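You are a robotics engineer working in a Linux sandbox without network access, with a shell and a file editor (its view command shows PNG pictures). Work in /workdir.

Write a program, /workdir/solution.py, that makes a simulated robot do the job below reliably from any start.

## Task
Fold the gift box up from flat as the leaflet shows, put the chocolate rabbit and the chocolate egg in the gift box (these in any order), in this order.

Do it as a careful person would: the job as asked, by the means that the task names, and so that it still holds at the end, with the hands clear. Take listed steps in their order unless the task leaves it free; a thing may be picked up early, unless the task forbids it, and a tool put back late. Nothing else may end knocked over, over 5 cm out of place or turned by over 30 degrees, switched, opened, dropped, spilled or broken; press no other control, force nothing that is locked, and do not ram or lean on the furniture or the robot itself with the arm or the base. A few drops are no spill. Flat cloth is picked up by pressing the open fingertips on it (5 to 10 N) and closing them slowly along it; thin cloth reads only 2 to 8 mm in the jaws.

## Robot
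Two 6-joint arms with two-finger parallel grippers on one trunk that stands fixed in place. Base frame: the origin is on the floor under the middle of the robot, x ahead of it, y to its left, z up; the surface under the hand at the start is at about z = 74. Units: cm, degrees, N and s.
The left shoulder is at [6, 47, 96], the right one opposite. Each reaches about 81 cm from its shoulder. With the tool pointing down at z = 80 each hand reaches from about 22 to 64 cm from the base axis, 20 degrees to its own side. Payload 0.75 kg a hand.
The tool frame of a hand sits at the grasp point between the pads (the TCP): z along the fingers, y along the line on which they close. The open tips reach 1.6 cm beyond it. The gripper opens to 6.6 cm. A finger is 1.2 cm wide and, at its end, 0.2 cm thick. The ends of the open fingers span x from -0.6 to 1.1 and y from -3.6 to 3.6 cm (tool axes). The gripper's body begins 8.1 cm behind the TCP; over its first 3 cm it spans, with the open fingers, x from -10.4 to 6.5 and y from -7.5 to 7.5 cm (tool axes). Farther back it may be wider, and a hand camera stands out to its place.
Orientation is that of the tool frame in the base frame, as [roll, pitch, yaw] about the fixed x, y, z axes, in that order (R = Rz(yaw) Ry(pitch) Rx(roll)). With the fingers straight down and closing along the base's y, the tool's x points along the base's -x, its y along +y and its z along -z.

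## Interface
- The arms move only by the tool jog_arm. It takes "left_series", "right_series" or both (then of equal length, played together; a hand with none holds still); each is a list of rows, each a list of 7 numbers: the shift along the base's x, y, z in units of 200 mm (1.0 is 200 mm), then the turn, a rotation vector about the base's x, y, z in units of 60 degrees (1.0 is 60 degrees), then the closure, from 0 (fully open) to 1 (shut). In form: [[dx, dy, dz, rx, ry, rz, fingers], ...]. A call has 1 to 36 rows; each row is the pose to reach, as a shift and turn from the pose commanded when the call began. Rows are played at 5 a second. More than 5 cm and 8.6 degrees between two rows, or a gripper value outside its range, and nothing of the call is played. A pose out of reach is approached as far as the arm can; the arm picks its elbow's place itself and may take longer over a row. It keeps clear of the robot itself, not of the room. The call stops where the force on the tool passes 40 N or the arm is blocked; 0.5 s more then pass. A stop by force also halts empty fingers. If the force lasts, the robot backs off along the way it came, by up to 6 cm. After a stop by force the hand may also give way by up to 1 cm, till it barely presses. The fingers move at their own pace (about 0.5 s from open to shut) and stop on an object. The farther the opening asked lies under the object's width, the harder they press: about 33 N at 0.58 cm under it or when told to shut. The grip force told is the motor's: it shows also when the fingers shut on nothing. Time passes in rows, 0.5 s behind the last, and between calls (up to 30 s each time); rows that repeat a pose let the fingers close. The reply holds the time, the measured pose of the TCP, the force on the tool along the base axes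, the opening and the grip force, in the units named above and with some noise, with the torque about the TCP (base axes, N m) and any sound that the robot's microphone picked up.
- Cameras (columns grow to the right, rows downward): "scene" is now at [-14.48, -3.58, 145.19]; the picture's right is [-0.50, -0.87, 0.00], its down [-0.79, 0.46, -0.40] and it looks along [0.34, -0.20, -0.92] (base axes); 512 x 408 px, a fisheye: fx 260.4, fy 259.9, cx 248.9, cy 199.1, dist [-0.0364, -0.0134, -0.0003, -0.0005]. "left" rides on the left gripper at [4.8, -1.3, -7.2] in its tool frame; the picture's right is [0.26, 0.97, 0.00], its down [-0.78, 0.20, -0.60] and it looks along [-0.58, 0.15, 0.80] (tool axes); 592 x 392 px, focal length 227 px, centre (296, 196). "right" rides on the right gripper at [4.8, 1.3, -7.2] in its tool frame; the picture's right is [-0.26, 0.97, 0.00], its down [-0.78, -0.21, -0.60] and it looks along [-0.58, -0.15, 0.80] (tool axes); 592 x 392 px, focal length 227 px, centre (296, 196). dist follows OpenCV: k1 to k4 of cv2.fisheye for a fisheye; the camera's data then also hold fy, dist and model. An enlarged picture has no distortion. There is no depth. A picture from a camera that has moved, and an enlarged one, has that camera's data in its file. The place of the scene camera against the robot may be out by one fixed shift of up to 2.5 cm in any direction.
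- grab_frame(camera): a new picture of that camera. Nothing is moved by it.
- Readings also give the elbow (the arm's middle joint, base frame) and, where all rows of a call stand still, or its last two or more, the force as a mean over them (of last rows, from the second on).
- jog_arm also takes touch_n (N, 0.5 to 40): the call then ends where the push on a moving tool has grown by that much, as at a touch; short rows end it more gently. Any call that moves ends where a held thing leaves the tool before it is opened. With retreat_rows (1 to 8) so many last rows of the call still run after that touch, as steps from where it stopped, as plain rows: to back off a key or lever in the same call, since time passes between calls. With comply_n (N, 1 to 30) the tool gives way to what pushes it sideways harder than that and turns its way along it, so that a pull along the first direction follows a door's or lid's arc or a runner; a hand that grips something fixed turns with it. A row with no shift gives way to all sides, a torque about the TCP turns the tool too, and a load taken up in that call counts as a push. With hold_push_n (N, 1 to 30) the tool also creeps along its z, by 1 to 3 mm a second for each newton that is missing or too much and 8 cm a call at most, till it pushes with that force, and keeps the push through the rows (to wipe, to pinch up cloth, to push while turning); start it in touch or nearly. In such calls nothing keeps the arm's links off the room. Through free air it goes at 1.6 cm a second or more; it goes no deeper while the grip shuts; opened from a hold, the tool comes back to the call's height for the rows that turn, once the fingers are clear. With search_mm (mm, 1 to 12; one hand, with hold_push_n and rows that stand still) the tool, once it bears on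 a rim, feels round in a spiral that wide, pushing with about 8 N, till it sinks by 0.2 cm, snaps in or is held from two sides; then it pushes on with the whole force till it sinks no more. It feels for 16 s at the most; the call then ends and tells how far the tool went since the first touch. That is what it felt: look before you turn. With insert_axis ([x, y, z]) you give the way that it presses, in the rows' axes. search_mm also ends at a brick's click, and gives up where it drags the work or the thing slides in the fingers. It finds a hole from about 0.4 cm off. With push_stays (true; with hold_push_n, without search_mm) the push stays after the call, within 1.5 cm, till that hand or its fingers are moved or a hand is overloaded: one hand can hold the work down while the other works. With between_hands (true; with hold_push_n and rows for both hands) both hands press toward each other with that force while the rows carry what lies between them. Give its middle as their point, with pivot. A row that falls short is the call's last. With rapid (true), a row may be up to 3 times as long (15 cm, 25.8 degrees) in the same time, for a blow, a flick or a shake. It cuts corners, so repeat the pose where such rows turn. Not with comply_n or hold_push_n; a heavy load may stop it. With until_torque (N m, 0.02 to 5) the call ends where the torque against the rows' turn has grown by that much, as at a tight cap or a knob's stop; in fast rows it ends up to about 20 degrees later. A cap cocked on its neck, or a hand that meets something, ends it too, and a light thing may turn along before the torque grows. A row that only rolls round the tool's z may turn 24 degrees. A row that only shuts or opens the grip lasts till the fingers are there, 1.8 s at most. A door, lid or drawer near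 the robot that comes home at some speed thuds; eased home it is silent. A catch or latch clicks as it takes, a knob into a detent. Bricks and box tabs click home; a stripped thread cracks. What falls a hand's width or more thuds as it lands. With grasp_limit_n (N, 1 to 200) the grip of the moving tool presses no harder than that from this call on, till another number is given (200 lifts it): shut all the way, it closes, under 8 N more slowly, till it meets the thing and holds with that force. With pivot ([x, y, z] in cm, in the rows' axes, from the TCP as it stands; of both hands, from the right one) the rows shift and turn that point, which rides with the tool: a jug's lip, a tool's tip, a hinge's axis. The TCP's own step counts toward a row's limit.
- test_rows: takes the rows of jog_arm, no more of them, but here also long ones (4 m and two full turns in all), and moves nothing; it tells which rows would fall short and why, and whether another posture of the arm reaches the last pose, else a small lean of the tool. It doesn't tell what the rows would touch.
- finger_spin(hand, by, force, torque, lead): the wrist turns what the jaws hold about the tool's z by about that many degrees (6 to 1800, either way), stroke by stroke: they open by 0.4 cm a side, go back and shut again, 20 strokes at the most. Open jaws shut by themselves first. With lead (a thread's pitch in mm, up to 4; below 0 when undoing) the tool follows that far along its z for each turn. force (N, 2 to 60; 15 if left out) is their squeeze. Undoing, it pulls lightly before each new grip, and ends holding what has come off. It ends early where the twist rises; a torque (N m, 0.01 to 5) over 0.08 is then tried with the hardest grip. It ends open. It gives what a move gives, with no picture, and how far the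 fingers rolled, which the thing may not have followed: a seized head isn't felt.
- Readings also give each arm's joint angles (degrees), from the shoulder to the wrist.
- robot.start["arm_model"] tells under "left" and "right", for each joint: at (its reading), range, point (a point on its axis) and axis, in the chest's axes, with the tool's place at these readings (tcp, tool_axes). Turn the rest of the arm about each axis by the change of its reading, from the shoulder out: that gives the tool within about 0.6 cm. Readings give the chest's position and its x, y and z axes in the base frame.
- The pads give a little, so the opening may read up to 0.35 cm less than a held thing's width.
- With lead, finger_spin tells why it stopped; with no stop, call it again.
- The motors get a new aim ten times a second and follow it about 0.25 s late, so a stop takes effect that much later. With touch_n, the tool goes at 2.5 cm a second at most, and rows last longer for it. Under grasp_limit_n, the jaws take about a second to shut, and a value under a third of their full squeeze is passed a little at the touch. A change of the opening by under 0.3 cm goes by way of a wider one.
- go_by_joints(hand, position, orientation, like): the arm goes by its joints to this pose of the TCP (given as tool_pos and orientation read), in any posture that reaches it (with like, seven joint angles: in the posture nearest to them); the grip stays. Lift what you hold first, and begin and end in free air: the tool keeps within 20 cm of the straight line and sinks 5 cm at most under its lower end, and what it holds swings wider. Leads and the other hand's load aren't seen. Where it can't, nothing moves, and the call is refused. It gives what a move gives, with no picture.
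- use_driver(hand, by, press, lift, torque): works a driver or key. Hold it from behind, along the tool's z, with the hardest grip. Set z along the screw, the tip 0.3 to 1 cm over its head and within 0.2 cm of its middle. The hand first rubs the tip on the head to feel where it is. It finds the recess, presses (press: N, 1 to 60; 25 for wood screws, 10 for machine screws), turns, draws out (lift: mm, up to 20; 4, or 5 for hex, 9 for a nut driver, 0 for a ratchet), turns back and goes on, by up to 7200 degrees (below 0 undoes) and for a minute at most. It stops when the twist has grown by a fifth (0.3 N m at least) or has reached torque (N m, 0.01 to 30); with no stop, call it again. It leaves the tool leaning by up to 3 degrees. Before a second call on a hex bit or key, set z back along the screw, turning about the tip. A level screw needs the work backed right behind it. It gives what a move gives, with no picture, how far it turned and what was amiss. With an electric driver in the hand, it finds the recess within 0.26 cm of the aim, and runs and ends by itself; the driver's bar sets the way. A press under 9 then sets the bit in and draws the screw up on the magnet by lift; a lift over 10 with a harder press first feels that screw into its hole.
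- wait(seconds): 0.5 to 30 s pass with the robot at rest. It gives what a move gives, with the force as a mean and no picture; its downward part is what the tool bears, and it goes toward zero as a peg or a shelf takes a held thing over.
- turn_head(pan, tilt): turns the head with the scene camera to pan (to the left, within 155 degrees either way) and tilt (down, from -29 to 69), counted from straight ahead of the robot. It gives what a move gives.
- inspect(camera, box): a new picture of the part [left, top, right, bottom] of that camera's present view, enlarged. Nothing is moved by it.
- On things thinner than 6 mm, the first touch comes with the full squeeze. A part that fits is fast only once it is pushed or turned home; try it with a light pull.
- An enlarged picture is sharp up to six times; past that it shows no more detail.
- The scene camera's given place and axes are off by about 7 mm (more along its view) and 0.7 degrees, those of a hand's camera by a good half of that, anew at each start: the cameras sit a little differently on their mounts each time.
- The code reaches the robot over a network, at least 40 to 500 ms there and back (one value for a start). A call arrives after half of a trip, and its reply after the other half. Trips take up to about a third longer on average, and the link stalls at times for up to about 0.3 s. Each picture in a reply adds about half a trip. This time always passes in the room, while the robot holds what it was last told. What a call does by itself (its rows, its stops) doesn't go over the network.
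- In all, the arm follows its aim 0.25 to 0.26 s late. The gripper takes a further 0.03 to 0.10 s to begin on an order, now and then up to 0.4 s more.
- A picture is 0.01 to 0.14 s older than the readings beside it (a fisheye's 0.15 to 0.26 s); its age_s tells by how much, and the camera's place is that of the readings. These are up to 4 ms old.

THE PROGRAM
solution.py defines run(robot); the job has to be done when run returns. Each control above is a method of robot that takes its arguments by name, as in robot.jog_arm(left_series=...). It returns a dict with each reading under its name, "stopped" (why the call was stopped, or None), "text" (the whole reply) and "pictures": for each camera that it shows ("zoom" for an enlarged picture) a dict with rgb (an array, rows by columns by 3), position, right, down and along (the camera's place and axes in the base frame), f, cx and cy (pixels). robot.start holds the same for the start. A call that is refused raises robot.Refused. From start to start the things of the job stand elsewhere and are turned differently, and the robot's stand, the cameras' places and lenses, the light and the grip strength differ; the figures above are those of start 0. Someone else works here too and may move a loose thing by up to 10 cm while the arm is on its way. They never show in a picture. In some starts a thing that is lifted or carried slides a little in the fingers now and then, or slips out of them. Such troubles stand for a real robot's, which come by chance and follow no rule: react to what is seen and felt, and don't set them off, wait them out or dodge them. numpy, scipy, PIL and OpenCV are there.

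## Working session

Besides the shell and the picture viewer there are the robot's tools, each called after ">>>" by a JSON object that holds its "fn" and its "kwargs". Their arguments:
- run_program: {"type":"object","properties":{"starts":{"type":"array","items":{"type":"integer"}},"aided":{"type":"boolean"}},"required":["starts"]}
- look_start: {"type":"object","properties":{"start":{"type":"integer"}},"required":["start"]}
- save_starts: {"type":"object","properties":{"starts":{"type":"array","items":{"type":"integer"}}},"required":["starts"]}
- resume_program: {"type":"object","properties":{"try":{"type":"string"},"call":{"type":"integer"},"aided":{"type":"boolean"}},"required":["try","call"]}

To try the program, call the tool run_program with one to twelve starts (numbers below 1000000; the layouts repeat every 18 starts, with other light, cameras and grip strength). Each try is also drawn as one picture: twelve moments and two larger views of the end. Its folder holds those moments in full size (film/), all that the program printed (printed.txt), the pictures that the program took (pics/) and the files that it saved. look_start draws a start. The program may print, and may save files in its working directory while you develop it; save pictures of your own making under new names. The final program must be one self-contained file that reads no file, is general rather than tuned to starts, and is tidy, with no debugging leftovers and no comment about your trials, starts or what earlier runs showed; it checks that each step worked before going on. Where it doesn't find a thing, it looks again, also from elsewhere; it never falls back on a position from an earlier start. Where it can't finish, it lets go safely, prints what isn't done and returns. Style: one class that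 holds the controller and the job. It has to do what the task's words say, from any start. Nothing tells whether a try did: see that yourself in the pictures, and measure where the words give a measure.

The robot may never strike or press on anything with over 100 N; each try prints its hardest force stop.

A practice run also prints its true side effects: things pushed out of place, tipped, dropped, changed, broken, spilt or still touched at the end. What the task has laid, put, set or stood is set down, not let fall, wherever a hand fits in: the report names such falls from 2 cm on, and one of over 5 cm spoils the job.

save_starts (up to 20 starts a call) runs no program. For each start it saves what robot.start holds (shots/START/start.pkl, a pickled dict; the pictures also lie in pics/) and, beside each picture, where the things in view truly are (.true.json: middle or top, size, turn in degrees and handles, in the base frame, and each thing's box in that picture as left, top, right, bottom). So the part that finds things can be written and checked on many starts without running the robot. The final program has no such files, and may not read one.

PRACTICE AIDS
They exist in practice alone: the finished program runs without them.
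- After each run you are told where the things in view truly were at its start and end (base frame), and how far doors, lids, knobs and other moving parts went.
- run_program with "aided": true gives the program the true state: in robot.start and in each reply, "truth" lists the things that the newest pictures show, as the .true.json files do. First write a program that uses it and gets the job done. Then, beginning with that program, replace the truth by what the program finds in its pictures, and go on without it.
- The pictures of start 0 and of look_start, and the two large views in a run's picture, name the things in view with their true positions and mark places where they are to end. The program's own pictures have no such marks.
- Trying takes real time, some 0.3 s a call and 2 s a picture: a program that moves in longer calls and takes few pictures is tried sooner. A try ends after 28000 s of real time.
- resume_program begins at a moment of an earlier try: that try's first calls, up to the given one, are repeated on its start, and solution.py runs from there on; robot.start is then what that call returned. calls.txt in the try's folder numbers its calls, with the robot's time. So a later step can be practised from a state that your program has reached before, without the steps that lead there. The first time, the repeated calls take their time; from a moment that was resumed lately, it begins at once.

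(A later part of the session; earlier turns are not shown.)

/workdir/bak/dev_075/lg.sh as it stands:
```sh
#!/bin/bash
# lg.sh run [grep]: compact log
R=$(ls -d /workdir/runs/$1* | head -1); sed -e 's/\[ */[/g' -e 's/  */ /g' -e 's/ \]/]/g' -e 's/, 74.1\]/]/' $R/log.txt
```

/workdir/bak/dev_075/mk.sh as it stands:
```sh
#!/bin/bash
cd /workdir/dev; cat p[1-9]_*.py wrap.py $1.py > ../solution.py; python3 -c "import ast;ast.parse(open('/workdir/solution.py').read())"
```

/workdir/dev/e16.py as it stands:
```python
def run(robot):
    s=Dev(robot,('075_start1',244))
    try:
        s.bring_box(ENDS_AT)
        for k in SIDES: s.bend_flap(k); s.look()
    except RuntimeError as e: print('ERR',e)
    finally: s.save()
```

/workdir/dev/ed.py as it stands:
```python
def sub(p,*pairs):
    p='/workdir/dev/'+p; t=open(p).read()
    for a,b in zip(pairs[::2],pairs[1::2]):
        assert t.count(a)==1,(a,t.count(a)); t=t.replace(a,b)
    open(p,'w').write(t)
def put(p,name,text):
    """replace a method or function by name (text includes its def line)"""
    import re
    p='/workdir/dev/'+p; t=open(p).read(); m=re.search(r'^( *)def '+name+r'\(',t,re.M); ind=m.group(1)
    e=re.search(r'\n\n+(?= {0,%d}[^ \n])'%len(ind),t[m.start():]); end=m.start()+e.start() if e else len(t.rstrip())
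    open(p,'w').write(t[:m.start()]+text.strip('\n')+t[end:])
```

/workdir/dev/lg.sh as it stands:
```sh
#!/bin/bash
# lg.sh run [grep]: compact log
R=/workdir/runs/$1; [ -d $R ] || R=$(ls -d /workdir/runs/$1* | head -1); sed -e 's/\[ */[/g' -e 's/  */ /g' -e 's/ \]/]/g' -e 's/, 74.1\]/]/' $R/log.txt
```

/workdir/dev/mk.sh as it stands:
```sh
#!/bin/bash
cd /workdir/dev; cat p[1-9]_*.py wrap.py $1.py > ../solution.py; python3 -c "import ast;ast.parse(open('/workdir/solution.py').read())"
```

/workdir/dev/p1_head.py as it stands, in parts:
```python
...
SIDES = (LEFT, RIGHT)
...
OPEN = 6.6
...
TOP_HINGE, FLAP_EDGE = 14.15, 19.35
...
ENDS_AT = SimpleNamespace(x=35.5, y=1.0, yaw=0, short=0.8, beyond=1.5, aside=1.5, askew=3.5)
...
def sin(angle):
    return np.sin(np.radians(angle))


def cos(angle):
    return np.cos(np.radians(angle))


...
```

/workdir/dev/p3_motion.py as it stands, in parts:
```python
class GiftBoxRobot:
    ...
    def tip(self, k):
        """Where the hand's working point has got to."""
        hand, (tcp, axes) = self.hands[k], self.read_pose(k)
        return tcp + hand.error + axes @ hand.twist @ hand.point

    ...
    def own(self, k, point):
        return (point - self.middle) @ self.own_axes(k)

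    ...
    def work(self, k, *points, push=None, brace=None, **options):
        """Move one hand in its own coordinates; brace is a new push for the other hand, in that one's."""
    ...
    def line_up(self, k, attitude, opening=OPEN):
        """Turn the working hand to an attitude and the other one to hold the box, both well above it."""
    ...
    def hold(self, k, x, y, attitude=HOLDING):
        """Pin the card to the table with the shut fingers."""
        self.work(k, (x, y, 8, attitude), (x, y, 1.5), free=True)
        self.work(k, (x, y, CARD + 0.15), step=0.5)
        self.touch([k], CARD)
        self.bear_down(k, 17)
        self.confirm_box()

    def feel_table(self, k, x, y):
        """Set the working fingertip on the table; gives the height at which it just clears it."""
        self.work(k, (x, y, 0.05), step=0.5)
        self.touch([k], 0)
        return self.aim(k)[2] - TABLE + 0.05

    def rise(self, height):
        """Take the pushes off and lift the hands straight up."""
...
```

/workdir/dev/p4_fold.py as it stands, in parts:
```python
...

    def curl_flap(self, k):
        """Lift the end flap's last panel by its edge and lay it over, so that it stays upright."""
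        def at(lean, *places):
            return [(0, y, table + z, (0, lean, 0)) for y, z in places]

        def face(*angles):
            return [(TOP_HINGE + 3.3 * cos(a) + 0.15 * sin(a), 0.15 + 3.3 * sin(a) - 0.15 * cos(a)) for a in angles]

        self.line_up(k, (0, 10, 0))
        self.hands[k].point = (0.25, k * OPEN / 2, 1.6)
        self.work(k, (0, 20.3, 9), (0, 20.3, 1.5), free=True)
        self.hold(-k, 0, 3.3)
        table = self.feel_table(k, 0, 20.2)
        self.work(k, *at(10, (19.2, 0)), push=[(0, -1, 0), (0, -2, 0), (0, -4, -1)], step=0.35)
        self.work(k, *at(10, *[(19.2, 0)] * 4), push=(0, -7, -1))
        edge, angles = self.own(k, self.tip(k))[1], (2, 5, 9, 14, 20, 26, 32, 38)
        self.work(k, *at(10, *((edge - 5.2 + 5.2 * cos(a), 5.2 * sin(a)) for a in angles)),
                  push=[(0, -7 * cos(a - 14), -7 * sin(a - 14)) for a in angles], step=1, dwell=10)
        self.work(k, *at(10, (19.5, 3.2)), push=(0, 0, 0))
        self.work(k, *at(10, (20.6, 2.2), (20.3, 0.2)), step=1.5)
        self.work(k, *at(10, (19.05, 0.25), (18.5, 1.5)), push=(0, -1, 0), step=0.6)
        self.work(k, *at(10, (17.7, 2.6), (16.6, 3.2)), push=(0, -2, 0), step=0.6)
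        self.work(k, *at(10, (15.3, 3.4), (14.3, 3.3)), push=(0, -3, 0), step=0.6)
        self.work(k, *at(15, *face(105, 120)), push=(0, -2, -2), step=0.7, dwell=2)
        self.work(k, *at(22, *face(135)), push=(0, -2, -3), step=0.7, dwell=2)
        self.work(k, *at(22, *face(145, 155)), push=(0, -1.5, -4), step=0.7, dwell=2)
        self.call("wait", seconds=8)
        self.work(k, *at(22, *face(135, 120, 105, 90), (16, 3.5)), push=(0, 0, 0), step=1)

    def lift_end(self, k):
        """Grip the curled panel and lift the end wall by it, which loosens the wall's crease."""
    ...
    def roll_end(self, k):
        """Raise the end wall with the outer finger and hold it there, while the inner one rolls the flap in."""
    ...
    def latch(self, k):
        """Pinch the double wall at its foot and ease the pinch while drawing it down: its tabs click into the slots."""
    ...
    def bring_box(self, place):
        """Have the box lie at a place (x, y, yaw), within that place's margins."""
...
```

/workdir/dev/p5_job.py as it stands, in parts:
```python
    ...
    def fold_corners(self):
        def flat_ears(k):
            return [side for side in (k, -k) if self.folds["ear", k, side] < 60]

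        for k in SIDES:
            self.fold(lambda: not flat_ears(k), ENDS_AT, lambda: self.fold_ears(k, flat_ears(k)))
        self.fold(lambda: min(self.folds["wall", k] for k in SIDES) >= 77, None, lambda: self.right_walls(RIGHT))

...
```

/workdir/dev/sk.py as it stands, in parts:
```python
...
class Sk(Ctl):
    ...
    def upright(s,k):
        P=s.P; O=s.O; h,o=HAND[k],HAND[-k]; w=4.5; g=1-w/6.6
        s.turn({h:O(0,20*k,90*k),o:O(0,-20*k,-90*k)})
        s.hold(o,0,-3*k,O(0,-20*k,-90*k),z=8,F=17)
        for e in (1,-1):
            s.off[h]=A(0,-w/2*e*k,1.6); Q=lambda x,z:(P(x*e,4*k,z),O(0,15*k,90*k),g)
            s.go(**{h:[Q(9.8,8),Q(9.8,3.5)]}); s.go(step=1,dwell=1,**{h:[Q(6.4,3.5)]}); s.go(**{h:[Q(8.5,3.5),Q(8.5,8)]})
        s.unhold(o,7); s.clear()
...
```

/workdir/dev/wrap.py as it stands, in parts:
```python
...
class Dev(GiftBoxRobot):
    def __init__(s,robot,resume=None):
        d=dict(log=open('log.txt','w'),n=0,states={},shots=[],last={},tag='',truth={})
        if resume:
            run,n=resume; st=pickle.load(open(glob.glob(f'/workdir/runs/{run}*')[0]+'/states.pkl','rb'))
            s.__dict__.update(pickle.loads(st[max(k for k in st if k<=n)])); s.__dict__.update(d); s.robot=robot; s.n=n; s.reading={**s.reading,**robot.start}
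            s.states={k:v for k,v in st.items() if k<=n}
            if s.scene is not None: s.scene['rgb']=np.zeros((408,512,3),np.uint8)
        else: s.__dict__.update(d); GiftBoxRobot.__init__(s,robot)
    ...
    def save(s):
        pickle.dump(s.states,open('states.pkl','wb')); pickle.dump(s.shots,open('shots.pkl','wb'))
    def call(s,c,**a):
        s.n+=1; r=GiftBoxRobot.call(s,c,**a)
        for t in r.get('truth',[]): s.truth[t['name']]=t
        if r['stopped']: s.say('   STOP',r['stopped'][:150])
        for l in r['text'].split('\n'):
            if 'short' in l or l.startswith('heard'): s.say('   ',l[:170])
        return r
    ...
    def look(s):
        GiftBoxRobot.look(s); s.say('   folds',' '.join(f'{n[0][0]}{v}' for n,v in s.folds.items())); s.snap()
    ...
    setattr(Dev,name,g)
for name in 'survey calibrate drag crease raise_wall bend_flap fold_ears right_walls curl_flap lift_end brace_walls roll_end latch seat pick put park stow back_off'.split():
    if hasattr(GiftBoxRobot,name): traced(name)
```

>>> {"fn": "resume_program", "kwargs": {"try": "075_start1", "call": 244, "aided": true}}

```text
start 1: the program ran to its end; ended at 388 s after 3 calls; force stops 0; side effects: none; picture: runs/077_start1/film.png
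truly, at the start (base frame, cm): gift box middle [39.6, 1.8, 74.1], turned 60.0 degrees; chocolate rabbit middle [37.4, 25.4, 77.9], turned 37.0 degrees; gift box inside top [39.2, 2.0, 74.3], turned 60.0 degrees; chocolate egg middle [33.3, -31.7, 75.5], turned 71.0 degrees; gift box left wall top middle [32.3, -10.7, 74.1], turned to 0.0 degrees (shut 90.0, open 0.0); gift box left inner wall middle [31.0, -13.0, 74.1], turned to 0.0 degrees (shut 90.0, open 0.0); gift box left outer wall middle [33.7, -8.3, 74.1], turned to 0.0 degrees (shut 90.0, open 0.0); gift box left front ear middle [41.0, -12.5, 74.1], turned to 0.0 degrees (shut 90.0, open 0.0); gift box back wall middle [32.2, 6.1, 74.1], turned to 0.0 degrees (shut 90.0, open 0.0); gift box right back ear middle [38.2, 16.2, 74.1], turned to 0.0 degrees (shut 90.0, open 0.0); gift box left back ear middle [26.4, -4.1, 74.1], turned to 0.0 degrees (shut 90.0, open 0.0); gift box right outer wall middle [45.5, 12.0, 74.1], turned to 0.0 degrees (shut 90.0, open 0.0); gift box right wall top middle [46.9, 14.4, 74.1], turned to 0.0 degrees (shut 90.0, open 0.0); gift box front wall middle [47.0, -2.5, 74.1], turned to 0.0 degrees (shut 90.0, open 0.0); gift box right inner wall middle [48.2, 16.7, 74.1], turned to 0.0 degrees (shut 90.0, open 0.0); gift box right front ear middle [52.7, 7.7, 74.1], turned to 0.0 degrees (shut 90.0, open 0.0)
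truly, at the end (base frame, cm): gift box middle [35.4, 4.7, 74.1], turned 97.0 degrees; chocolate rabbit middle [37.4, 43.9, 76.9], turned 11.0 degrees; gift box inside top [35.0, 4.6, 74.3], turned 97.0 degrees; chocolate egg middle [33.3, -31.7, 75.5], turned 71.0 degrees; gift box right inner wall middle [33.4, 21.7, 74.2], turned to -0.0 degrees (shut 90.0, open 0.0); gift box left inner wall middle [37.3, -12.4, 74.2], turned to -0.0 degrees (shut 90.0, open 0.0); gift box right wall top middle [33.7, 19.1, 74.2], turned to 0.2 degrees (shut 90.0, open 0.0); gift box left wall top middle [37.0, -9.7, 74.2], turned to 0.6 degrees (shut 90.0, open 0.0); gift box right front ear middle [41.1, 16.9, 76.4], turned to -18.7 degrees (shut 90.0, open 0.0); gift box right outer wall middle [34.0, 16.3, 74.2], turned to 0.2 degrees (shut 90.0, open 0.0); gift box left back ear middle [30.1, -7.7, 76.4], turned to -1.3 degrees (shut 90.0, open 0.0); gift box left outer wall middle [36.7, -7.0, 74.2], turned to 0.0 degrees (shut 90.0, open 0.0); gift box right back ear middle [27.5, 15.5, 76.4], turned to -1.2 degrees (shut 90.0, open 0.0); gift box left front ear middle [43.7, -6.0, 76.4], turned to -18.7 degrees (shut 90.0, open 0.0); gift box front wall middle [41.5, 5.4, 76.6], turned to 88.5 degrees (shut 90.0, open 0.0); gift box back wall middle [28.8, 3.9, 76.5], turned to 79.4 degrees (shut 90.0, open 0.0)
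truly, parts that move: gift box left wall top turns from 90 (shut) to 0 (open) degrees: 0 at the start, 0 to 0.9 on the way, 0.6 at the end; gift box left inner wall turns from 90 (shut) to 0 (open) degrees: 0 at the start, 0 to 0 on the way, -0 at the end; gift box left outer wall turns from 90 (shut) to 0 (open) degrees: 0 at the start, -0.1 to 1.9 on the way, 0 at the end; gift box left front ear turns from 90 (shut) to 0 (open) degrees: 0 at the start, -39.9 to 0.1 on the way, -18.7 at the end; gift box back wall turns from 90 (shut) to 0 (open) degrees: 0 at the start, 0 to 135.2 on the way, 79.4 at the end; gift box right back ear turns from 90 (shut) to 0 (open) degrees: 0 at the start, -1.8 to 0.2 on the way, -1.2 at the end; gift box left back ear turns from 90 (shut) to 0 (open) degrees: 0 at the start, -1.8 to 0.2 on the way, -1.3 at the end; gift box right outer wall turns from 90 (shut) to 0 (open) degrees: 0 at the start, -0.1 to 1.3 on the way, 0.2 at the end
ERR the box has moved
```

```bash
cd /workdir/dev; sed -i 's/        s.bring_box(ENDS_AT)/        s.look(); s.bring_box(ENDS_AT)/' e16.py; ./mk.sh e16
```

```text
(no output)
```

>>> {"fn": "resume_program", "kwargs": {"try": "075_start1", "call": 244, "aided": true}}

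```text
start 1: the program ran to its end; ended at 459 s after 58 calls; force stops 0; side effects: none; picture: runs/078_start1/film.png
truly, at the start (base frame, cm): gift box middle [39.6, 1.8, 74.1], turned 60.0 degrees; chocolate rabbit middle [37.4, 25.4, 77.9], turned 37.0 degrees; gift box inside top [39.2, 2.0, 74.3], turned 60.0 degrees; chocolate egg middle [33.3, -31.7, 75.5], turned 71.0 degrees; gift box left wall top middle [32.3, -10.7, 74.1], turned to 0.0 degrees (shut 90.0, open 0.0); gift box left inner wall middle [31.0, -13.0, 74.1], turned to 0.0 degrees (shut 90.0, open 0.0); gift box left outer wall middle [33.7, -8.3, 74.1], turned to 0.0 degrees (shut 90.0, open 0.0); gift box left front ear middle [41.0, -12.5, 74.1], turned to 0.0 degrees (shut 90.0, open 0.0); gift box back wall middle [32.2, 6.1, 74.1], turned to 0.0 degrees (shut 90.0, open 0.0); gift box right back ear middle [38.2, 16.2, 74.1], turned to 0.0 degrees (shut 90.0, open 0.0); gift box left back ear middle [26.4, -4.1, 74.1], turned to 0.0 degrees (shut 90.0, open 0.0); gift box right outer wall middle [45.5, 12.0, 74.1], turned to 0.0 degrees (shut 90.0, open 0.0); gift box right wall top middle [46.9, 14.4, 74.1], turned to 0.0 degrees (shut 90.0, open 0.0); gift box front wall middle [47.0, -2.5, 74.1], turned to 0.0 degrees (shut 90.0, open 0.0); gift box right inner wall middle [48.2, 16.7, 74.1], turned to 0.0 degrees (shut 90.0, open 0.0); gift box right front ear middle [52.7, 7.7, 74.1], turned to 0.0 degrees (shut 90.0, open 0.0)
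truly, at the end (base frame, cm): gift box middle [35.4, 4.7, 74.1], turned 97.0 degrees; chocolate rabbit middle [37.4, 43.9, 76.9], turned 11.0 degrees; gift box inside top [35.0, 4.6, 74.3], turned 97.0 degrees; chocolate egg middle [33.3, -31.7, 75.5], turned 71.0 degrees; gift box left inner wall middle [37.3, -12.4, 74.2], turned to -0.0 degrees (shut 90.0, open 0.0); gift box right inner wall middle [33.4, 21.7, 74.2], turned to -0.0 degrees (shut 90.0, open 0.0); gift box right front ear middle [41.1, 16.9, 76.4], turned to -18.7 degrees (shut 90.0, open 0.0); gift box left wall top middle [37.0, -9.7, 74.2], turned to 0.6 degrees (shut 90.0, open 0.0); gift box right wall top middle [33.7, 19.1, 74.2], turned to 0.2 degrees (shut 90.0, open 0.0); gift box left back ear middle [30.1, -7.7, 76.4], turned to -1.3 degrees (shut 90.0, open 0.0); gift box right outer wall middle [34.0, 16.3, 74.2], turned to 0.2 degrees (shut 90.0, open 0.0); gift box left front ear middle [43.7, -6.0, 76.4], turned to -18.7 degrees (shut 90.0, open 0.0); gift box left outer wall middle [36.7, -7.0, 74.2], turned to 0.0 degrees (shut 90.0, open 0.0); gift box right back ear middle [27.5, 15.5, 76.4], turned to -1.2 degrees (shut 90.0, open 0.0); gift box front wall middle [41.5, 5.4, 76.6], turned to 88.5 degrees (shut 90.0, open 0.0); gift box back wall middle [28.8, 3.9, 76.5], turned to 79.4 degrees (shut 90.0, open 0.0)
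truly, parts that move: gift box left wall top turns from 90 (shut) to 0 (open) degrees: 0 at the start, 0 to 0.6 on the way, 0.6 at the end; gift box left inner wall turns from 90 (shut) to 0 (open) degrees: 0 at the start, 0 to 0 on the way, -0 at the end; gift box left outer wall turns from 90 (shut) to 0 (open) degrees: 0 at the start, 0 to 0 on the way, 0 at the end; gift box left front ear turns from 90 (shut) to 0 (open) degrees: 0 at the start, -18.7 to 0 on the way, -18.7 at the end; gift box back wall turns from 90 (shut) to 0 (open) degrees: 0 at the start, 0 to 79.4 on the way, 79.4 at the end; gift box right back ear turns from 90 (shut) to 0 (open) degrees: 0 at the start, -1.2 to 0 on the way, -1.2 at the end; gift box left back ear turns from 90 (shut) to 0 (open) degrees: 0 at the start, -1.3 to 0 on the way, -1.3 at the end; gift box right outer wall turns from 90 (shut) to 0 (open) degrees: 0 at the start, 0 to 0.2 on the way, 0.2 at the end
ERR the blank does not slide into place
```

```bash
cd /workdir; dev/lg.sh 078 | cut -c1-150
```

```text
#245 l[9.7 30.4 19.1] e[4.6 9.9 5.1] F10 w0.0 r[2.2 31.4 18.9] e[1.5 10.3 4.9] F16 w0.0 egg=[33.3, -31.7, 75.5]71,0 rabbit=[37.4, 43.9, 76.9]11,85 box
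#247 look [38.1 1.9] 6.7 scale 1.022 err [2.7 -2.8] -0.3 
 folds w88 w78 e0 e0 f0 f0 e-15 e-15 e-15 e-15
== drag[11] #247
#248 l[2.4 21.8 12.3] e[4.9 10.1 5.] F6 w0.0 r[1.4 21.9 11.8] e[1.4 10.2 4.5] F8 w0.0 BW=79
#249 l[2.4 21.8 6.4] e[4.9 10.1 4.9] F7 w0.0 r[1.4 22. 5.8] e[1.4 10.3 4.3] F8 w0.0
#250 glance [0. 0.] err [2.7 -2.7] 
#251 l[2. 21.2 4.8] e[4.5 9.5 4.5] F7 w0.0 r[1.4 21.5 4.] e[1.4 9.8 3.7] F9 w0.0
#252 l[1.4 21.7 4.] e[4. 10. 3.7] F6 w0.0 r[1.6 21.9 3.4] e[1.6 10.2 3.1] F6 w0.0
#253 l[0.6 22.7 5.2] e[3.1 11. 1.8] F11 w0.0 r[2.7 22.6 3.3] e[2.7 10.9 0.5] F17 w0.0
#254 l[0.1 21.4 7.1] e[3.8 10.1 3.7] F15 w0.0 r[6.5 22.9 4.7] e[2.3 10.7 1.9] F17 w0.0
#255 l[0.3 21.8 8.] e[2.8 10.1 4.6] F9 w0.0 r[0.3 21.7 6.4] e[0.3 10. 3.7] F11 w0.0
#256 l[0.6 21.5 13.9] e[3.1 9.8 4.9] F11 w0.0 r[0.2 21.4 13.] e[0.2 9.7 4.] F11 w0.0
#257 l[3.8 34.1 18.7] e[3. 10.1 4.7] F13 w0.0 r[-1.2 28. 18.] e[-0.1 10. 4.] F15 w0.0
#258 look [38.1 2.] 6.7 scale 1.022 err [2.7 -2.7] -0.3 
== drag[12] #258
#259 l[1.9 21.4 11.5] e[4.4 9.7 4.2] F6 w0.0 r[1.5 21.7 11.2] e[1.5 10. 3.9] F9 w0.0
#260 l[1.8 21.5 5.9] e[4.3 9.8 4.4] F7 w0.0 r[1.4 21.6 5.3] e[1.4 9.9 3.8] F7 w0.0
#261 glance [-0. -0.] err [2.7 -2.7] 
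#262 l[1.2 20.8 4.1] e[3.7 9.1 3.8] F7 w0.0 r[1.6 21.2 3.2] e[1.6 9.5 2.9] F15 w0.0
#263 l[0.8 21.3 3.2] e[3.3 9.6 2.9] F4 w0.0 r[1.7 21.4 2.5] e[1.7 9.7 2.2] F8 w0.0
#264 l[0. 22.1 3.6] e[2.5 10.4 1.] F14 w0.0 r[2.6 22.1 1.7] e[2.6 10.4 -0.2] F8 w0.0
#265 l[-0.7 21. 5.5] e[3.1 9.7 2.9] F15 w0.0 r[6.4 22.2 3.1] e[2.2 10. 1.2] F18 w0.0
#266 l[-0.2 21.2 6.6] e[2.3 9.5 4.] F10 w0.0 r[0.3 21.2 5.1] e[0.3 9.5 3.2] F9 w0.0
#267 l[-0. 20.9 13.3] e[2.5 9.2 4.3] F10 w0.0 r[-0.2 20.7 12.7] e[-0.2 9. 3.7] F11 w0.0
#268 l[3.5 33.3 18.4] e[2.6 9.3 4.4] F12 w0.0 r[-1.6 27.2 17.6] e[-0.5 9.2 3.6] F17 w0.0
#269 look [38.1 2.] 6.7 scale 1.022 err [2.7 -2.7] -0.3 
== drag[13] #269
#270 l[1.2 20.9 10.8] e[3.7 9.2 3.5] F7 w0.0 r[1.1 20.8 10.5] e[1.1 9.1 3.2] F9 w0.0
#271 l[1.1 20.8 5.2] e[3.6 9.1 3.7] F8 w0.0 r[1.1 21. 4.6] e[1.1 9.3 3.1] F7 w0.0
#272 glance [-0. -0.] err [2.7 -2.7] 
#273 l[0.4 20.3 3.4] e[2.9 8.6 3.1] F7 w0.0 r[1.5 20.5 2.5] e[1.5 8.8 2.2] F15 w0.0
#274 l[0.2 20.7 2.8] e[2.7 9. 2.5] F7 w0.0 r[1.6 20.9 1.9] e[1.6 9.2 1.6] F9 w0.0
#275 l[-0.7 21.5 2.6] e[1.8 9.8 0.4] F15 w0.0 r[2.2 21.3 1.1] e[2.3 9.6 -0.2] F7 w0.0
#276 l[-1.5 20.5 4.4] e[2.2 9.3 2.2] F16 w0.0 r[6.3 21.8 1.8] e[2.1 9.5 0.5] F18 w0.0
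#277 l[-1. 20.6 5.6] e[1.5 8.9 3.4] F8 w0.0 r[0.2 20.5 4.] e[0.2 8.8 2.6] F10 w0.0
#278 l[-0.5 20.1 12.6] e[2. 8.4 3.6] F9 w0.0 r[0. 20.1 11.7] e[0. 8.4 2.7] F10 w0.0
#279 l[2.8 32.8 17.6] e[2. 8.8 3.6] F10 w0.0 r[-1.5 26.8 16.7] e[-0.4 8.8 2.7] F16 w0.0
#280 look [38.1 2.] 6.7 scale 1.022 err [2.7 -2.7] -0.3 
== drag[14] #280
#281 l[0.4 20.3 10.7] e[2.9 8.6 3.4] F7 w0.0 r[0.9 20.6 9.6] e[0.9 8.9 2.3] F8 w0.0
#282 l[0.5 20.2 4.6] e[3. 8.5 3.1] F8 w0.0 r[0.9 20.3 3.8] e[0.9 8.6 2.3] F7 w0.0
#283 glance [-0. -0.] err [2.7 -2.7] 
#284 l[-0.2 19.8 2.8] e[2.3 8.1 2.5] F7 w0.0 r[1.1 19.8 2.] e[1.2 8.1 1.7] F7 w0.0
#285 l[-0.4 20. 2.3] e[2.1 8.3 2.] F7 w0.0 r[1.3 20.1 1.3] e[1.3 8.4 1.] F5 w0.0
#286 l[-1.2 21. 1.5] e[1.3 9.3 -0.2] F11 w0.0 r[1.9 20.6 0.4] e[1.9 8.9 -0.3] F6 w0.0
#287 l[-2. 20. 3.1] e[1.7 8.8 1.4] F15 w0.0 r[6.5 21.3 0.3] e[2.3 9.1 -0.4] F18 w0.0
#288 l[-1.5 20. 4.4] e[1. 8.3 2.7] F8 w0.0 r[0.3 19.9 2.7] e[0.3 8.2 2.] F10 w0.0
#289 l[-1.2 19.7 12.1] e[1.3 8. 3.1] F10 w0.0 r[0.1 19.6 11.2] e[0.1 7.9 2.2] F11 w0.0
#290 l[2.1 32.1 16.6] e[1.3 8. 2.6] F8 w0.0 r[-1.2 26.1 16.] e[-0.1 8.1 2.] F17 w0.0
#291 look [38.1 2.] 6.7 scale 1.022 err [2.7 -2.7] -0.3 
== drag[15] #291
#292 l[-0.3 19.8 9.7] e[2.2 8.1 2.4] F6 w0.0 r[0.9 19.7 9.1] e[0.9 8. 1.8] F7 w0.0
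#293 l[-0.4 19.6 4.] e[2.1 7.9 2.5] F7 w0.0 r[0.9 19.6 3.3] e[0.9 7.9 1.8] F8 w0.0
#294 glance [-0. -0.] err [2.7 -2.7] 
#295 l[-1.1 19. 2.2] e[1.4 7.3 1.9] F7 w0.0 r[1.2 19.2 1.4] e[1.2 7.5 1.1] F8 w0.0
#296 l[-1.3 19.5 1.5] e[1.2 7.8 1.2] F8 w0.0 r[1.4 19.5 0.8] e[1.4 7.8 0.5] F4 w0.0
#297 l[-1.8 20.3 0.7] e[0.7 8.6 -0.2] F7 w0.0 r[2. 20.1 -0.7] e[2. 8.4 -1.1] F3 w0.0
#298 l[-2.7 19.6 1.6] e[1.1 8.3 0.7] F15 w0.0 r[6.5 20.8 -0.8] e[2.4 8.5 -1.2] F17 w0.0
#299 l[-2.1 19.5 3.] e[0.4 7.8 2.1] F7 w0.0 r[0.6 19.4 1.6] e[0.6 7.7 1.2] F9 w0.0
#300 l[-1.7 19. 11.6] e[0.8 7.3 2.6] F10 w0.0 r[0.1 19. 10.6] e[0.1 7.3 1.6] F11 w0.0
#301 l[1.7 31.4 16.3] e[0.9 7.3 2.3] F12 w0.0 r[-1.4 25.4 15.4] e[-0.3 7.4 1.4] F16 w0.0
#302 look [38.1 2.] 6.7 scale 1.022 err [2.7 -2.7] -0.3 
```

```bash
cd /workdir/dev; sed -i "s|glob.glob(f'/workdir/runs/{run}\*')\[0\]|sorted(glob.glob(f'/workdir/runs/{run}*'))[0]|" wrap.py; grep -n "sorted(glob" wrap.py | cut -c1-120; ./mk.sh e16
```

```text
20:            run,n=resume; st=pickle.load(open(sorted(glob.glob(f'/workdir/runs/{run}*'))[0]+'/states.pkl','rb'))
```

>>> {"fn": "resume_program", "kwargs": {"try": "075_start1", "call": 244, "aided": true}}

```text
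start 1: the program ran to its end; ended at 505 s after 67 calls; force stops 0; side effects: none; picture: runs/079_start1/film.png
truly, at the start (base frame, cm): gift box middle [39.6, 1.8, 74.1], turned 60.0 degrees; chocolate rabbit middle [37.4, 25.4, 77.9], turned 37.0 degrees; gift box inside top [39.2, 2.0, 74.3], turned 60.0 degrees; chocolate egg middle [33.3, -31.7, 75.5], turned 71.0 degrees; gift box left wall top middle [32.3, -10.7, 74.1], turned to 0.0 degrees (shut 90.0, open 0.0); gift box left inner wall middle [31.0, -13.0, 74.1], turned to 0.0 degrees (shut 90.0, open 0.0); gift box left outer wall middle [33.7, -8.3, 74.1], turned to 0.0 degrees (shut 90.0, open 0.0); gift box left front ear middle [41.0, -12.5, 74.1], turned to 0.0 degrees (shut 90.0, open 0.0); gift box back wall middle [32.2, 6.1, 74.1], turned to 0.0 degrees (shut 90.0, open 0.0); gift box right back ear middle [38.2, 16.2, 74.1], turned to 0.0 degrees (shut 90.0, open 0.0); gift box left back ear middle [26.4, -4.1, 74.1], turned to 0.0 degrees (shut 90.0, open 0.0); gift box right outer wall middle [45.5, 12.0, 74.1], turned to 0.0 degrees (shut 90.0, open 0.0); gift box right wall top middle [46.9, 14.4, 74.1], turned to 0.0 degrees (shut 90.0, open 0.0); gift box front wall middle [47.0, -2.5, 74.1], turned to 0.0 degrees (shut 90.0, open 0.0); gift box right inner wall middle [48.2, 16.7, 74.1], turned to 0.0 degrees (shut 90.0, open 0.0); gift box right front ear middle [52.7, 7.7, 74.1], turned to 0.0 degrees (shut 90.0, open 0.0)
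truly, at the end (base frame, cm): gift box middle [35.6, 1.3, 74.2], turned 90.0 degrees; chocolate rabbit middle [37.4, 43.9, 76.9], turned 11.0 degrees; gift box inside top [35.2, 1.3, 74.3], turned 90.0 degrees; chocolate egg middle [33.3, -31.7, 75.5], turned 71.0 degrees; gift box left inner wall middle [35.6, -15.4, 75.8], turned to 12.2 degrees (shut 90.0, open 0.0); gift box left wall top middle [35.6, -13.2, 74.3], turned to 24.7 degrees (shut 90.0, open 0.0); gift box left front ear middle [42.7, -10.3, 76.4], turned to -18.6 degrees (shut 90.0, open 0.0); gift box left back ear middle [29.0, -10.4, 76.4], turned to -1.2 degrees (shut 90.0, open 0.0); gift box left outer wall middle [35.6, -10.5, 74.1], turned to -0.0 degrees (shut 90.0, open 0.0); gift box right inner wall middle [35.6, 18.4, 74.2], turned to -0.2 degrees (shut 90.0, open 0.0); gift box right wall top middle [35.6, 15.8, 74.2], turned to 0.2 degrees (shut 90.0, open 0.0); gift box right front ear middle [42.7, 12.8, 76.4], turned to -18.6 degrees (shut 90.0, open 0.0); gift box right outer wall middle [35.6, 13.0, 74.1], turned to -0.0 degrees (shut 90.0, open 0.0); gift box right back ear middle [29.0, 13.0, 76.4], turned to -1.2 degrees (shut 90.0, open 0.0); gift box front wall middle [41.8, 1.3, 76.6], turned to 88.2 degrees (shut 90.0, open 0.0); gift box back wall middle [29.0, 1.3, 76.5], turned to 79.2 degrees (shut 90.0, open 0.0)
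truly, parts that move: gift box left wall top turns from 90 (shut) to 0 (open) degrees: 0 at the start, 0 to 47.6 on the way, 24.7 at the end; gift box left inner wall turns from 90 (shut) to 0 (open) degrees: 0 at the start, 0 to 25.9 on the way, 12.2 at the end; gift box left outer wall turns from 90 (shut) to 0 (open) degrees: 0 at the start, -0.1 to 0.2 on the way, -0 at the end; gift box left front ear turns from 90 (shut) to 0 (open) degrees: 0 at the start, -18.7 to 0 on the way, -18.6 at the end; gift box back wall turns from 90 (shut) to 0 (open) degrees: 0 at the start, 0 to 79.4 on the way, 79.2 at the end; gift box right back ear turns from 90 (shut) to 0 (open) degrees: 0 at the start, -1.2 to 0 on the way, -1.2 at the end; gift box left back ear turns from 90 (shut) to 0 (open) degrees: 0 at the start, -1.3 to 0 on the way, -1.2 at the end; gift box right outer wall turns from 90 (shut) to 0 (open) degrees: 0 at the start, -0.1 to 0.2 on the way, -0 at the end
```

```bash
cd /workdir; dev/lg.sh 079 | cut -c1-150
```

```text
#245 l[2.4 21.1 13.8] e[0.1 0.1 -0.2] F14 w6.6 r[-0.8 21. 14.1] e[-0. -0. 0.1] F15 w0.0 egg=[33.3, -31.7, 75.5]71,0 rabbit=[37.4, 43.9, 76.9]11,85 box
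#246 look [35.5 4.8] 6.7 scale 0.998 err [0.1 0.1] -0.3 
 folds w90 w80 e0 e0 f0 f20 e-15 e-15 e-15 e-15
== drag[11] #246
#247 l[0.2 11.6 7.2] e[0.2 -0.1 -0.1] F8 w0.0 r[-0.3 11.5 7.7] e[-0.3 -0.2 0.4] F7 w0.0
#248 l[0.1 11.7 1.4] e[0.1 0. -0.1] F7 w0.0 r[-0.2 11.7 1.6] e[-0.2 -0. 0.1] F6 w0.0
#249 glance [0. 0.] err [0.1 0.1] 
#250 l[-0. 11.7 0.3] e[0. 0. 0.] F7 w0.0 r[-0.2 11.4 0.6] e[-0.2 -0.3 0.3] F7 w0.0
#251 l[-0. 11.8 0.2] e[-0. 0.1 -0.1] F8 w0.0 r[0. 11.7 0.4] e[-0. -0. 0.1] F9 w0.0
#252 l[-0. 11.8 0.4] e[0. 0.1 -0.] F19 w0.0 r[0. 11.7 0.4] e[0. -0. -0.] F15 w0.0
#253 l[1.2 8.3 0.3] e[0.2 0.5 -0.1] F30 w0.0 r[1.9 15.5 0.4] e[0. 0.1 -0.] F20 w0.0 box=[35.6, 1.3]90,0
#254 l[0.2 11.9 0.4] e[0.2 0.2 -0.] F14 w0.0 r[-0.1 11.9 0.4] e[-0.1 0.2 0.1] F10 w0.0
#255 l[0.1 11.8 9.3] e[0.1 0.1 0.3] F11 w0.0 r[-0.2 11.8 9.1] e[-0.2 0.1 0.1] F11 w0.0
#256 l[0.9 23.8 14.4] e[0. -0.2 0.4] F14 w0.0 r[-1.2 18. 14.2] e[-0.1 0.1 0.2] F17 w0.0
#257 look [35.8 1.4] 0.4 scale 0.998 err [0.1 0.2] 0.4 
== bend_flap[1] #257
#258 l[0.2 14.9 10.6] e[0.2 -0.1 -0.4] F13 w3.0 r[-0.1 10.9 11.1] e[-0.1 -0.1 0.1] F12 w0.0
#259 glance [-0. -0.] err [0.1 0.2] 
#260 l[-0. 20.6 1.5] e[-0. 0.3 -0.] F7 w3.0
#261 r[0.1 -10.8 2.] e[0.1 -0.2 0.5] F25 w0.0
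#262 r[0.1 -10.8 0.6] e[0.1 -0.2 0.1] F22 w0.0
#263 r[0. -10.8 0.5] e[0. -0.2 0.1] F13 w0.0
#264 r[0.1 -10.7 0.6] e[0.1 -0.1 -0.] F27 w0.0
#265 r[0.1 -10.7 0.6] e[0.1 -0.1 -0.] F15 w0.0 box=[35.7, 1.0, 74.2]90,0
#266 glance [-0. -0.1] err [0.1 0.2] 
#267 l[0. 20.2 0.1] e[0. -0. 0.] F13 w3.0
#268 l[0.2 20.2 0.] e[0.2 0. -0.] F15 w3.0
#269 l[0.1 19.4 0.] e[0.1 0.2 -0.1] F22 w3.1
#270 l[0.1 19.3 0.] e[0.1 0.1 -0.1] F19 w3.2
#271 l[0.2 17.3 3.7] e[0.2 -0.9 0.5] F9 w3.0
#272 l[0.3 19.2 3.7] e[0.3 -0.3 0.4] F17 w3.0
#273 l[0. 20.1 0.4] e[0. -0.2 -0.1] F14 w3.0
#274 l[0.2 18.9 0.5] e[0.2 0.3 -0.] F26 w3.1
#275 l[0.3 17.7 1.8] e[0.3 -0.4 0.5] F9 w3.0
#276 l[0.3 16.6 2.5] e[0.3 -0.4 0.4] F10 w3.0
#277 l[0.3 15.8 3.1] e[0.3 -0.4 0.5] F10 w3.0
#278 l[0.1 15. 3.5] e[0.1 -0.4 0.5] F10 w3.0
#280 l[0.2 20.7 4.2] e[0.2 -0.3 0.1] F16 w3.0
#281 l[0.2 20.8 4.2] e[0.2 -0.2 0.1] F14 w3.0 r[-0.2 -10.8 0.7] e[-0.1 -0.1 0.] F9 w0.0
#282 l[0.3 21. 9.1] e[0.3 0. 0.1] F11 w3.0 r[-0.1 -10.7 8.8] e[-0.1 -0. -0.2] F10 w0.0
#283 l[1.3 23.5 14.7] e[0.4 -0.3 0.7] F8 w3.0 r[-0.9 18.4 14.1] e[-0.4 0.2 0.1] F9 w0.0
#284 look [35.8 1.2] -0.5 scale 0.998 err [0.1 0.2] 0.5 
 folds w90 w80 e0 e0 f20 f0 e-15 e-15 e-15 e-15
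== bend_flap[-1] #284
#285 r[0. 15.1 10.7] e[0. 0.1 -0.3] F15 w3.0 l[0.3 10.9 11.1] e[0.3 -0.1 0.1] F15 w0.0
#286 glance [0. -0.] err [0.1 0.2] 
#287 r[-0.2 20.5 1.4] e[-0.2 0.2 -0.1] F8 w3.0
#288 l[0.3 -10.9 1.8] e[0.3 -0.3 0.3] F21 w0.0
#289 l[0.3 -11. 1.] e[0.3 -0.4 0.6] F6 w0.0
#290 l[0.1 -10.7 0.5] e[0.1 -0.1 0.1] F11 w0.0
#291 l[0.1 -10.7 0.6] e[0.1 -0.1 -0.] F31 w0.0
#292 l[0.1 -10.7 0.6] e[0.1 -0.1 -0.] F21 w0.0
#293 glance none err [0.1 0.1] 
#294 r[-0.1 20.4 0.3] e[-0.1 0.2 0.3] F33 w3.1
#295 r[-0.1 20.4 0.3] e[-0.1 0.2 0.3] F26 w3.0
#296 r[0. 19.1 0.] e[0. -0.1 -0.] F23 w3.1
#297 r[-0. 19. 0.1] e[-0. -0.2 -0.] F20 w3.1
#298 r[-0.1 17.7 3.4] e[-0.1 -0.2 0.1] F11 w3.1 box=[35.6, 1.3, 74.2]90,0 LIW=26 LWT=18
#299 r[0. 19. 3.5] e[0. -0.5 0.2] F19 w3.0 LIW=7 LWT=3
#300 r[-0.1 20. 0.6] e[-0.1 -0.3 0.1] F10 w3.0
#301 r[0.1 18.5 0.5] e[0.1 -0.1 -0.1] F15 w3.0 LWT=5
#302 r[0. 17.9 1.2] e[0. -0.2 -0.1] F12 w3.0 LIW=15 LWT=11
#303 r[-0. 16.9 2.] e[-0. -0.1 -0.1] F12 w3.1 LIW=24 LWT=18
#304 r[0. 16.1 2.5] e[0. -0.1 -0.] F11 w3.1 LIW=26 LWT=28
#305 r[0. 15.4 2.9] e[0. 0. -0.] F13 w3.0 LWT=40
#307 r[-0.1 21. 3.9] e[-0.1 0. -0.2] F17 w3.0 LIW=12 LWT=25
#308 l[0. -10.6 0.7] e[0. 0. 0.] F6 w0.0 r[-0.1 21.1 3.9] e[-0.1 0.1 -0.2] F15 w3.0
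#309 l[0.1 -10.7 9.1] e[0.1 -0.1 0.1] F9 w0.0 r[-0.1 21.1 8.9] e[-0.1 0.1 -0.1] F11 w3.0
#310 l[0.5 23.8 14.2] e[0.1 -0. 0.2] F12 w0.0 r[-0.8 18.1 13.6] e[-0. -0.1 -0.4] F12 w3.0
#311 look [35.7 1.5] 0.2 scale 0.998 err [0.1 0.2] 0.2 
 folds w90 w80 e0 e0 f0 f40 e-15 e-15 e-15 e-15
```

```bash
cd /workdir/dev; python3 - <<'E'
from ed import *
put('p4_fold.py','bend_flap','''
    def loosen_flap(self, k):
        """Press a fingertip against the end flap's edge and lift it, so that it stays a little off the table."""
        def at(*places):
            return [(0, y, table + z) for y, z in places]

        self.line_up(k, (0, 10, 0))
        self.hands[k].point = (0.25, k * OPEN / 2, 1.6)
        self.work(k, (0, 20.3, 9), (0, 20.3, 1.5), free=True)
        self.hold(-k, 0, 3.3)
        table = self.feel_table(k, 0, 20.2)
        self.work(k, *at((19.2, 0)), push=[(0, -1, 0), (0, -2, 0), (0, -4, -1)], step=0.35)
        self.work(k, *at(*[(19.2, 0)] * 4), push=(0, -7, -1))
        edge, angles = self.own(k, self.tip(k))[1], (2, 5, 9, 14, 20, 26, 32, 38)
        self.work(k, *at(*((edge - 5.2 + 5.2 * cos(a), 5.2 * sin(a)) for a in angles)),
                  push=[(0, -7 * cos(a - 14), -7 * sin(a - 14)) for a in angles], step=1, dwell=10)
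        self.work(k, *at((19.5, 3.2)), push=(0, 0, 0))

    def bend_flap(self, k):
        """Pin the end wall and push the loosened flap up from below, so that the crease next to the wall gives."""
        self.rise(8)
        self.hands[k].point = (0.25, k * 1.1, 1.6)
        self.work(k, (0, 20.6, 8, (0, 30, 0), 2.2), (0, 20.6, 1.5), free=True)
        self.hold(-k, 0, -10.6, (0, 35, 90))
        table = self.feel_table(k, 0, 20.4)
        self.work(k, (0, 20.2, table + 0.2), (0, 18.6, table + 0.3), push=[(0, 0, 0), (0, -2, 0)], step=0.5)
        for y, z in ((18.1, 1.2), (17, 2), (16.2, 2.5), (15.4, 2.9), (14.6, 3.1), (13.9, 3.1)):
            self.work(k, (0, y, table + z), push=(0, -3, 0), step=0.5)
        self.call("wait", seconds=10)
        self.work(k, (0, 15.4, 2.9), (0, 17, 2.3), (0, 20, 2), (0, 21, 4), push=(0, 0, 0), step=1)
''')
put('p4_fold.py','curl_flap','''
    def curl_flap(self, k):
        """Get a fingertip under the bent flap and lay it far over, so that it stays upright."""
        def at(lean, *places):
            return [(0, y, z, (0, lean, 0)) for y, z in places]

        def face(*angles):
            return [(TOP_HINGE + 3.1 * cos(a) + 0.15 * sin(a), 0.15 + 3.1 * sin(a) - 0.15 * cos(a)) for a in angles]

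        self.line_up(k, (0, 14, 0))
        self.hands[k].point = (0.25, k * OPEN / 2, 1.6)
        self.work(k, (0, 20, 9), (0, 19.6, 1.3), free=True)
        self.hold(-k, 0, 3.3)
        self.work(k, *at(14, (18, 1.3), (17.2, 1.8)), push=(0, -1, 0), step=0.6)
        self.work(k, *at(14, (16.2, 2.3)), push=(0, -2, 0), step=0.6)
        self.work(k, *at(14, (15.3, 2.7)), push=(0, -3, 0), step=0.6)
        self.work(k, *at(14, (14.3, 2.9)), push=(0, -3, 0), step=0.6)
        self.work(k, *at(15, *face(105, 120)), push=(0, -2, -2), step=0.7, dwell=2)
        self.work(k, *at(22, *face(135)), push=(0, -2, -3), step=0.7, dwell=2)
        self.work(k, *at(22, *face(145, 155)), push=(0, -1.5, -4), step=0.7, dwell=2)
        self.call("wait", seconds=8)
        self.work(k, *at(22, *face(135, 120, 105, 90), (16, 3.5)), push=(0, 0, 0), step=1)
''')
sub('wrap.py','raise_wall bend_flap','raise_wall loosen_flap bend_flap')
E
cat > e16.py <<'E'
def run(robot):
    s=Dev(robot,('075_start1',244))
    try:
        s.look(); s.bring_box(ENDS_AT)
        for k in SIDES: s.loosen_flap(k); s.bend_flap(k); s.look()
        s.fold_corners()
        for k in SIDES:
            s.curl_flap(k); s.lift_end(k); s.roll_end(k); s.latch(k); s.look()
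    except RuntimeError as e: print('ERR',e)
    finally: s.save()
E
./mk.sh e16
```

```text
(no output)
```

>>> {"fn": "resume_program", "kwargs": {"try": "075_start1", "call": 244, "aided": true}}

```text
start 1: the program ran to its end; ended at 769 s after 218 calls; force stops 1, the hardest at 40 N; side effects: favour is still touched; favour right front ear is still touched; picture: runs/080_start1/film.png
truly, at the start (base frame, cm): gift box middle [39.6, 1.8, 74.1], turned 60.0 degrees; chocolate rabbit middle [37.4, 25.4, 77.9], turned 37.0 degrees; gift box inside top [39.2, 2.0, 74.3], turned 60.0 degrees; chocolate egg middle [33.3, -31.7, 75.5], turned 71.0 degrees; gift box left wall top middle [32.3, -10.7, 74.1], turned to 0.0 degrees (shut 90.0, open 0.0); gift box left inner wall middle [31.0, -13.0, 74.1], turned to 0.0 degrees (shut 90.0, open 0.0); gift box left outer wall middle [33.7, -8.3, 74.1], turned to 0.0 degrees (shut 90.0, open 0.0); gift box left front ear middle [41.0, -12.5, 74.1], turned to 0.0 degrees (shut 90.0, open 0.0); gift box back wall middle [32.2, 6.1, 74.1], turned to 0.0 degrees (shut 90.0, open 0.0); gift box right back ear middle [38.2, 16.2, 74.1], turned to 0.0 degrees (shut 90.0, open 0.0); gift box left back ear middle [26.4, -4.1, 74.1], turned to 0.0 degrees (shut 90.0, open 0.0); gift box right outer wall middle [45.5, 12.0, 74.1], turned to 0.0 degrees (shut 90.0, open 0.0); gift box right wall top middle [46.9, 14.4, 74.1], turned to 0.0 degrees (shut 90.0, open 0.0); gift box front wall middle [47.0, -2.5, 74.1], turned to 0.0 degrees (shut 90.0, open 0.0); gift box right inner wall middle [48.2, 16.7, 74.1], turned to 0.0 degrees (shut 90.0, open 0.0); gift box right front ear middle [52.7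, 7.7, 74.1], turned to 0.0 degrees (shut 90.0, open 0.0)
truly, at the end (base frame, cm): gift box middle [36.4, 0.4, 74.1], turned 90.0 degrees; chocolate rabbit middle [37.4, 43.9, 76.9], turned 11.0 degrees; gift box inside top [36.0, 0.4, 74.3], turned 90.0 degrees; chocolate egg middle [33.3, -31.7, 75.5], turned 71.0 degrees; gift box right outer wall middle [36.4, 12.1, 74.2], turned to 0.2 degrees (shut 90.0, open 0.0); gift box right front ear middle [40.7, 11.2, 76.5], turned to 46.5 degrees (shut 90.0, open 0.0); gift box right wall top middle [36.4, 14.9, 74.2], turned to -0.1 degrees (shut 90.0, open 0.0); gift box right back ear middle [32.4, 10.0, 76.8], turned to 76.3 degrees (shut 90.0, open 0.0); gift box left front ear middle [39.9, -8.6, 76.6], turned to 90.9 degrees (shut 90.0, open 0.0); gift box left back ear middle [32.5, -8.7, 76.9], turned to 88.2 degrees (shut 90.0, open 0.0); gift box right inner wall middle [36.4, 17.6, 74.2], turned to 0.5 degrees (shut 90.0, open 0.0); gift box front wall middle [42.6, 0.4, 76.6], turned to 87.1 degrees (shut 90.0, open 0.0); gift box back wall middle [29.8, 0.4, 76.5], turned to 80.1 degrees (shut 90.0, open 0.0); gift box left outer wall middle [36.4, -11.4, 74.2], turned to 0.3 degrees (shut 90.0, open 0.0); gift box left wall top middle [36.4, -14.0, 74.4], turned to 40.8 degrees (shut 90.0, open 0.0); gift box left inner wall middle [36.4, -16.0, 76.3], turned to 2.8 degrees (shut 90.0, open 0.0)
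truly, parts that move: gift box left wall top turns from 90 (shut) to 0 (open) degrees: 0 at the start, 0 to 89.2 on the way, 40.8 at the end; gift box left inner wall turns from 90 (shut) to 0 (open) degrees: 0 at the start, 0 to 16.5 on the way, 2.8 at the end; gift box left outer wall turns from 90 (shut) to 0 (open) degrees: 0 at the start, -0.1 to 2.2 on the way, 0.3 at the end; gift box left front ear turns from 90 (shut) to 0 (open) degrees: 0 at the start, -18.7 to 165.2 on the way, 90.9 at the end; gift box back wall turns from 90 (shut) to 0 (open) degrees: 0 at the start, 0 to 88.8 on the way, 80.1 at the end; gift box right back ear turns from 90 (shut) to 0 (open) degrees: 0 at the start, -1.2 to 162.6 on the way, 76.3 at the end; gift box left back ear turns from 90 (shut) to 0 (open) degrees: 0 at the start, -1.3 to 161 on the way, 88.2 at the end; gift box right outer wall turns from 90 (shut) to 0 (open) degrees: 0 at the start, -0.1 to 1 on the way, 0.2 at the end
ERR stopped in row 1 (right hand): the force on the tool passed its limit at 40 N (the readings are from after the stop); the commanded pose is now the measured one
```

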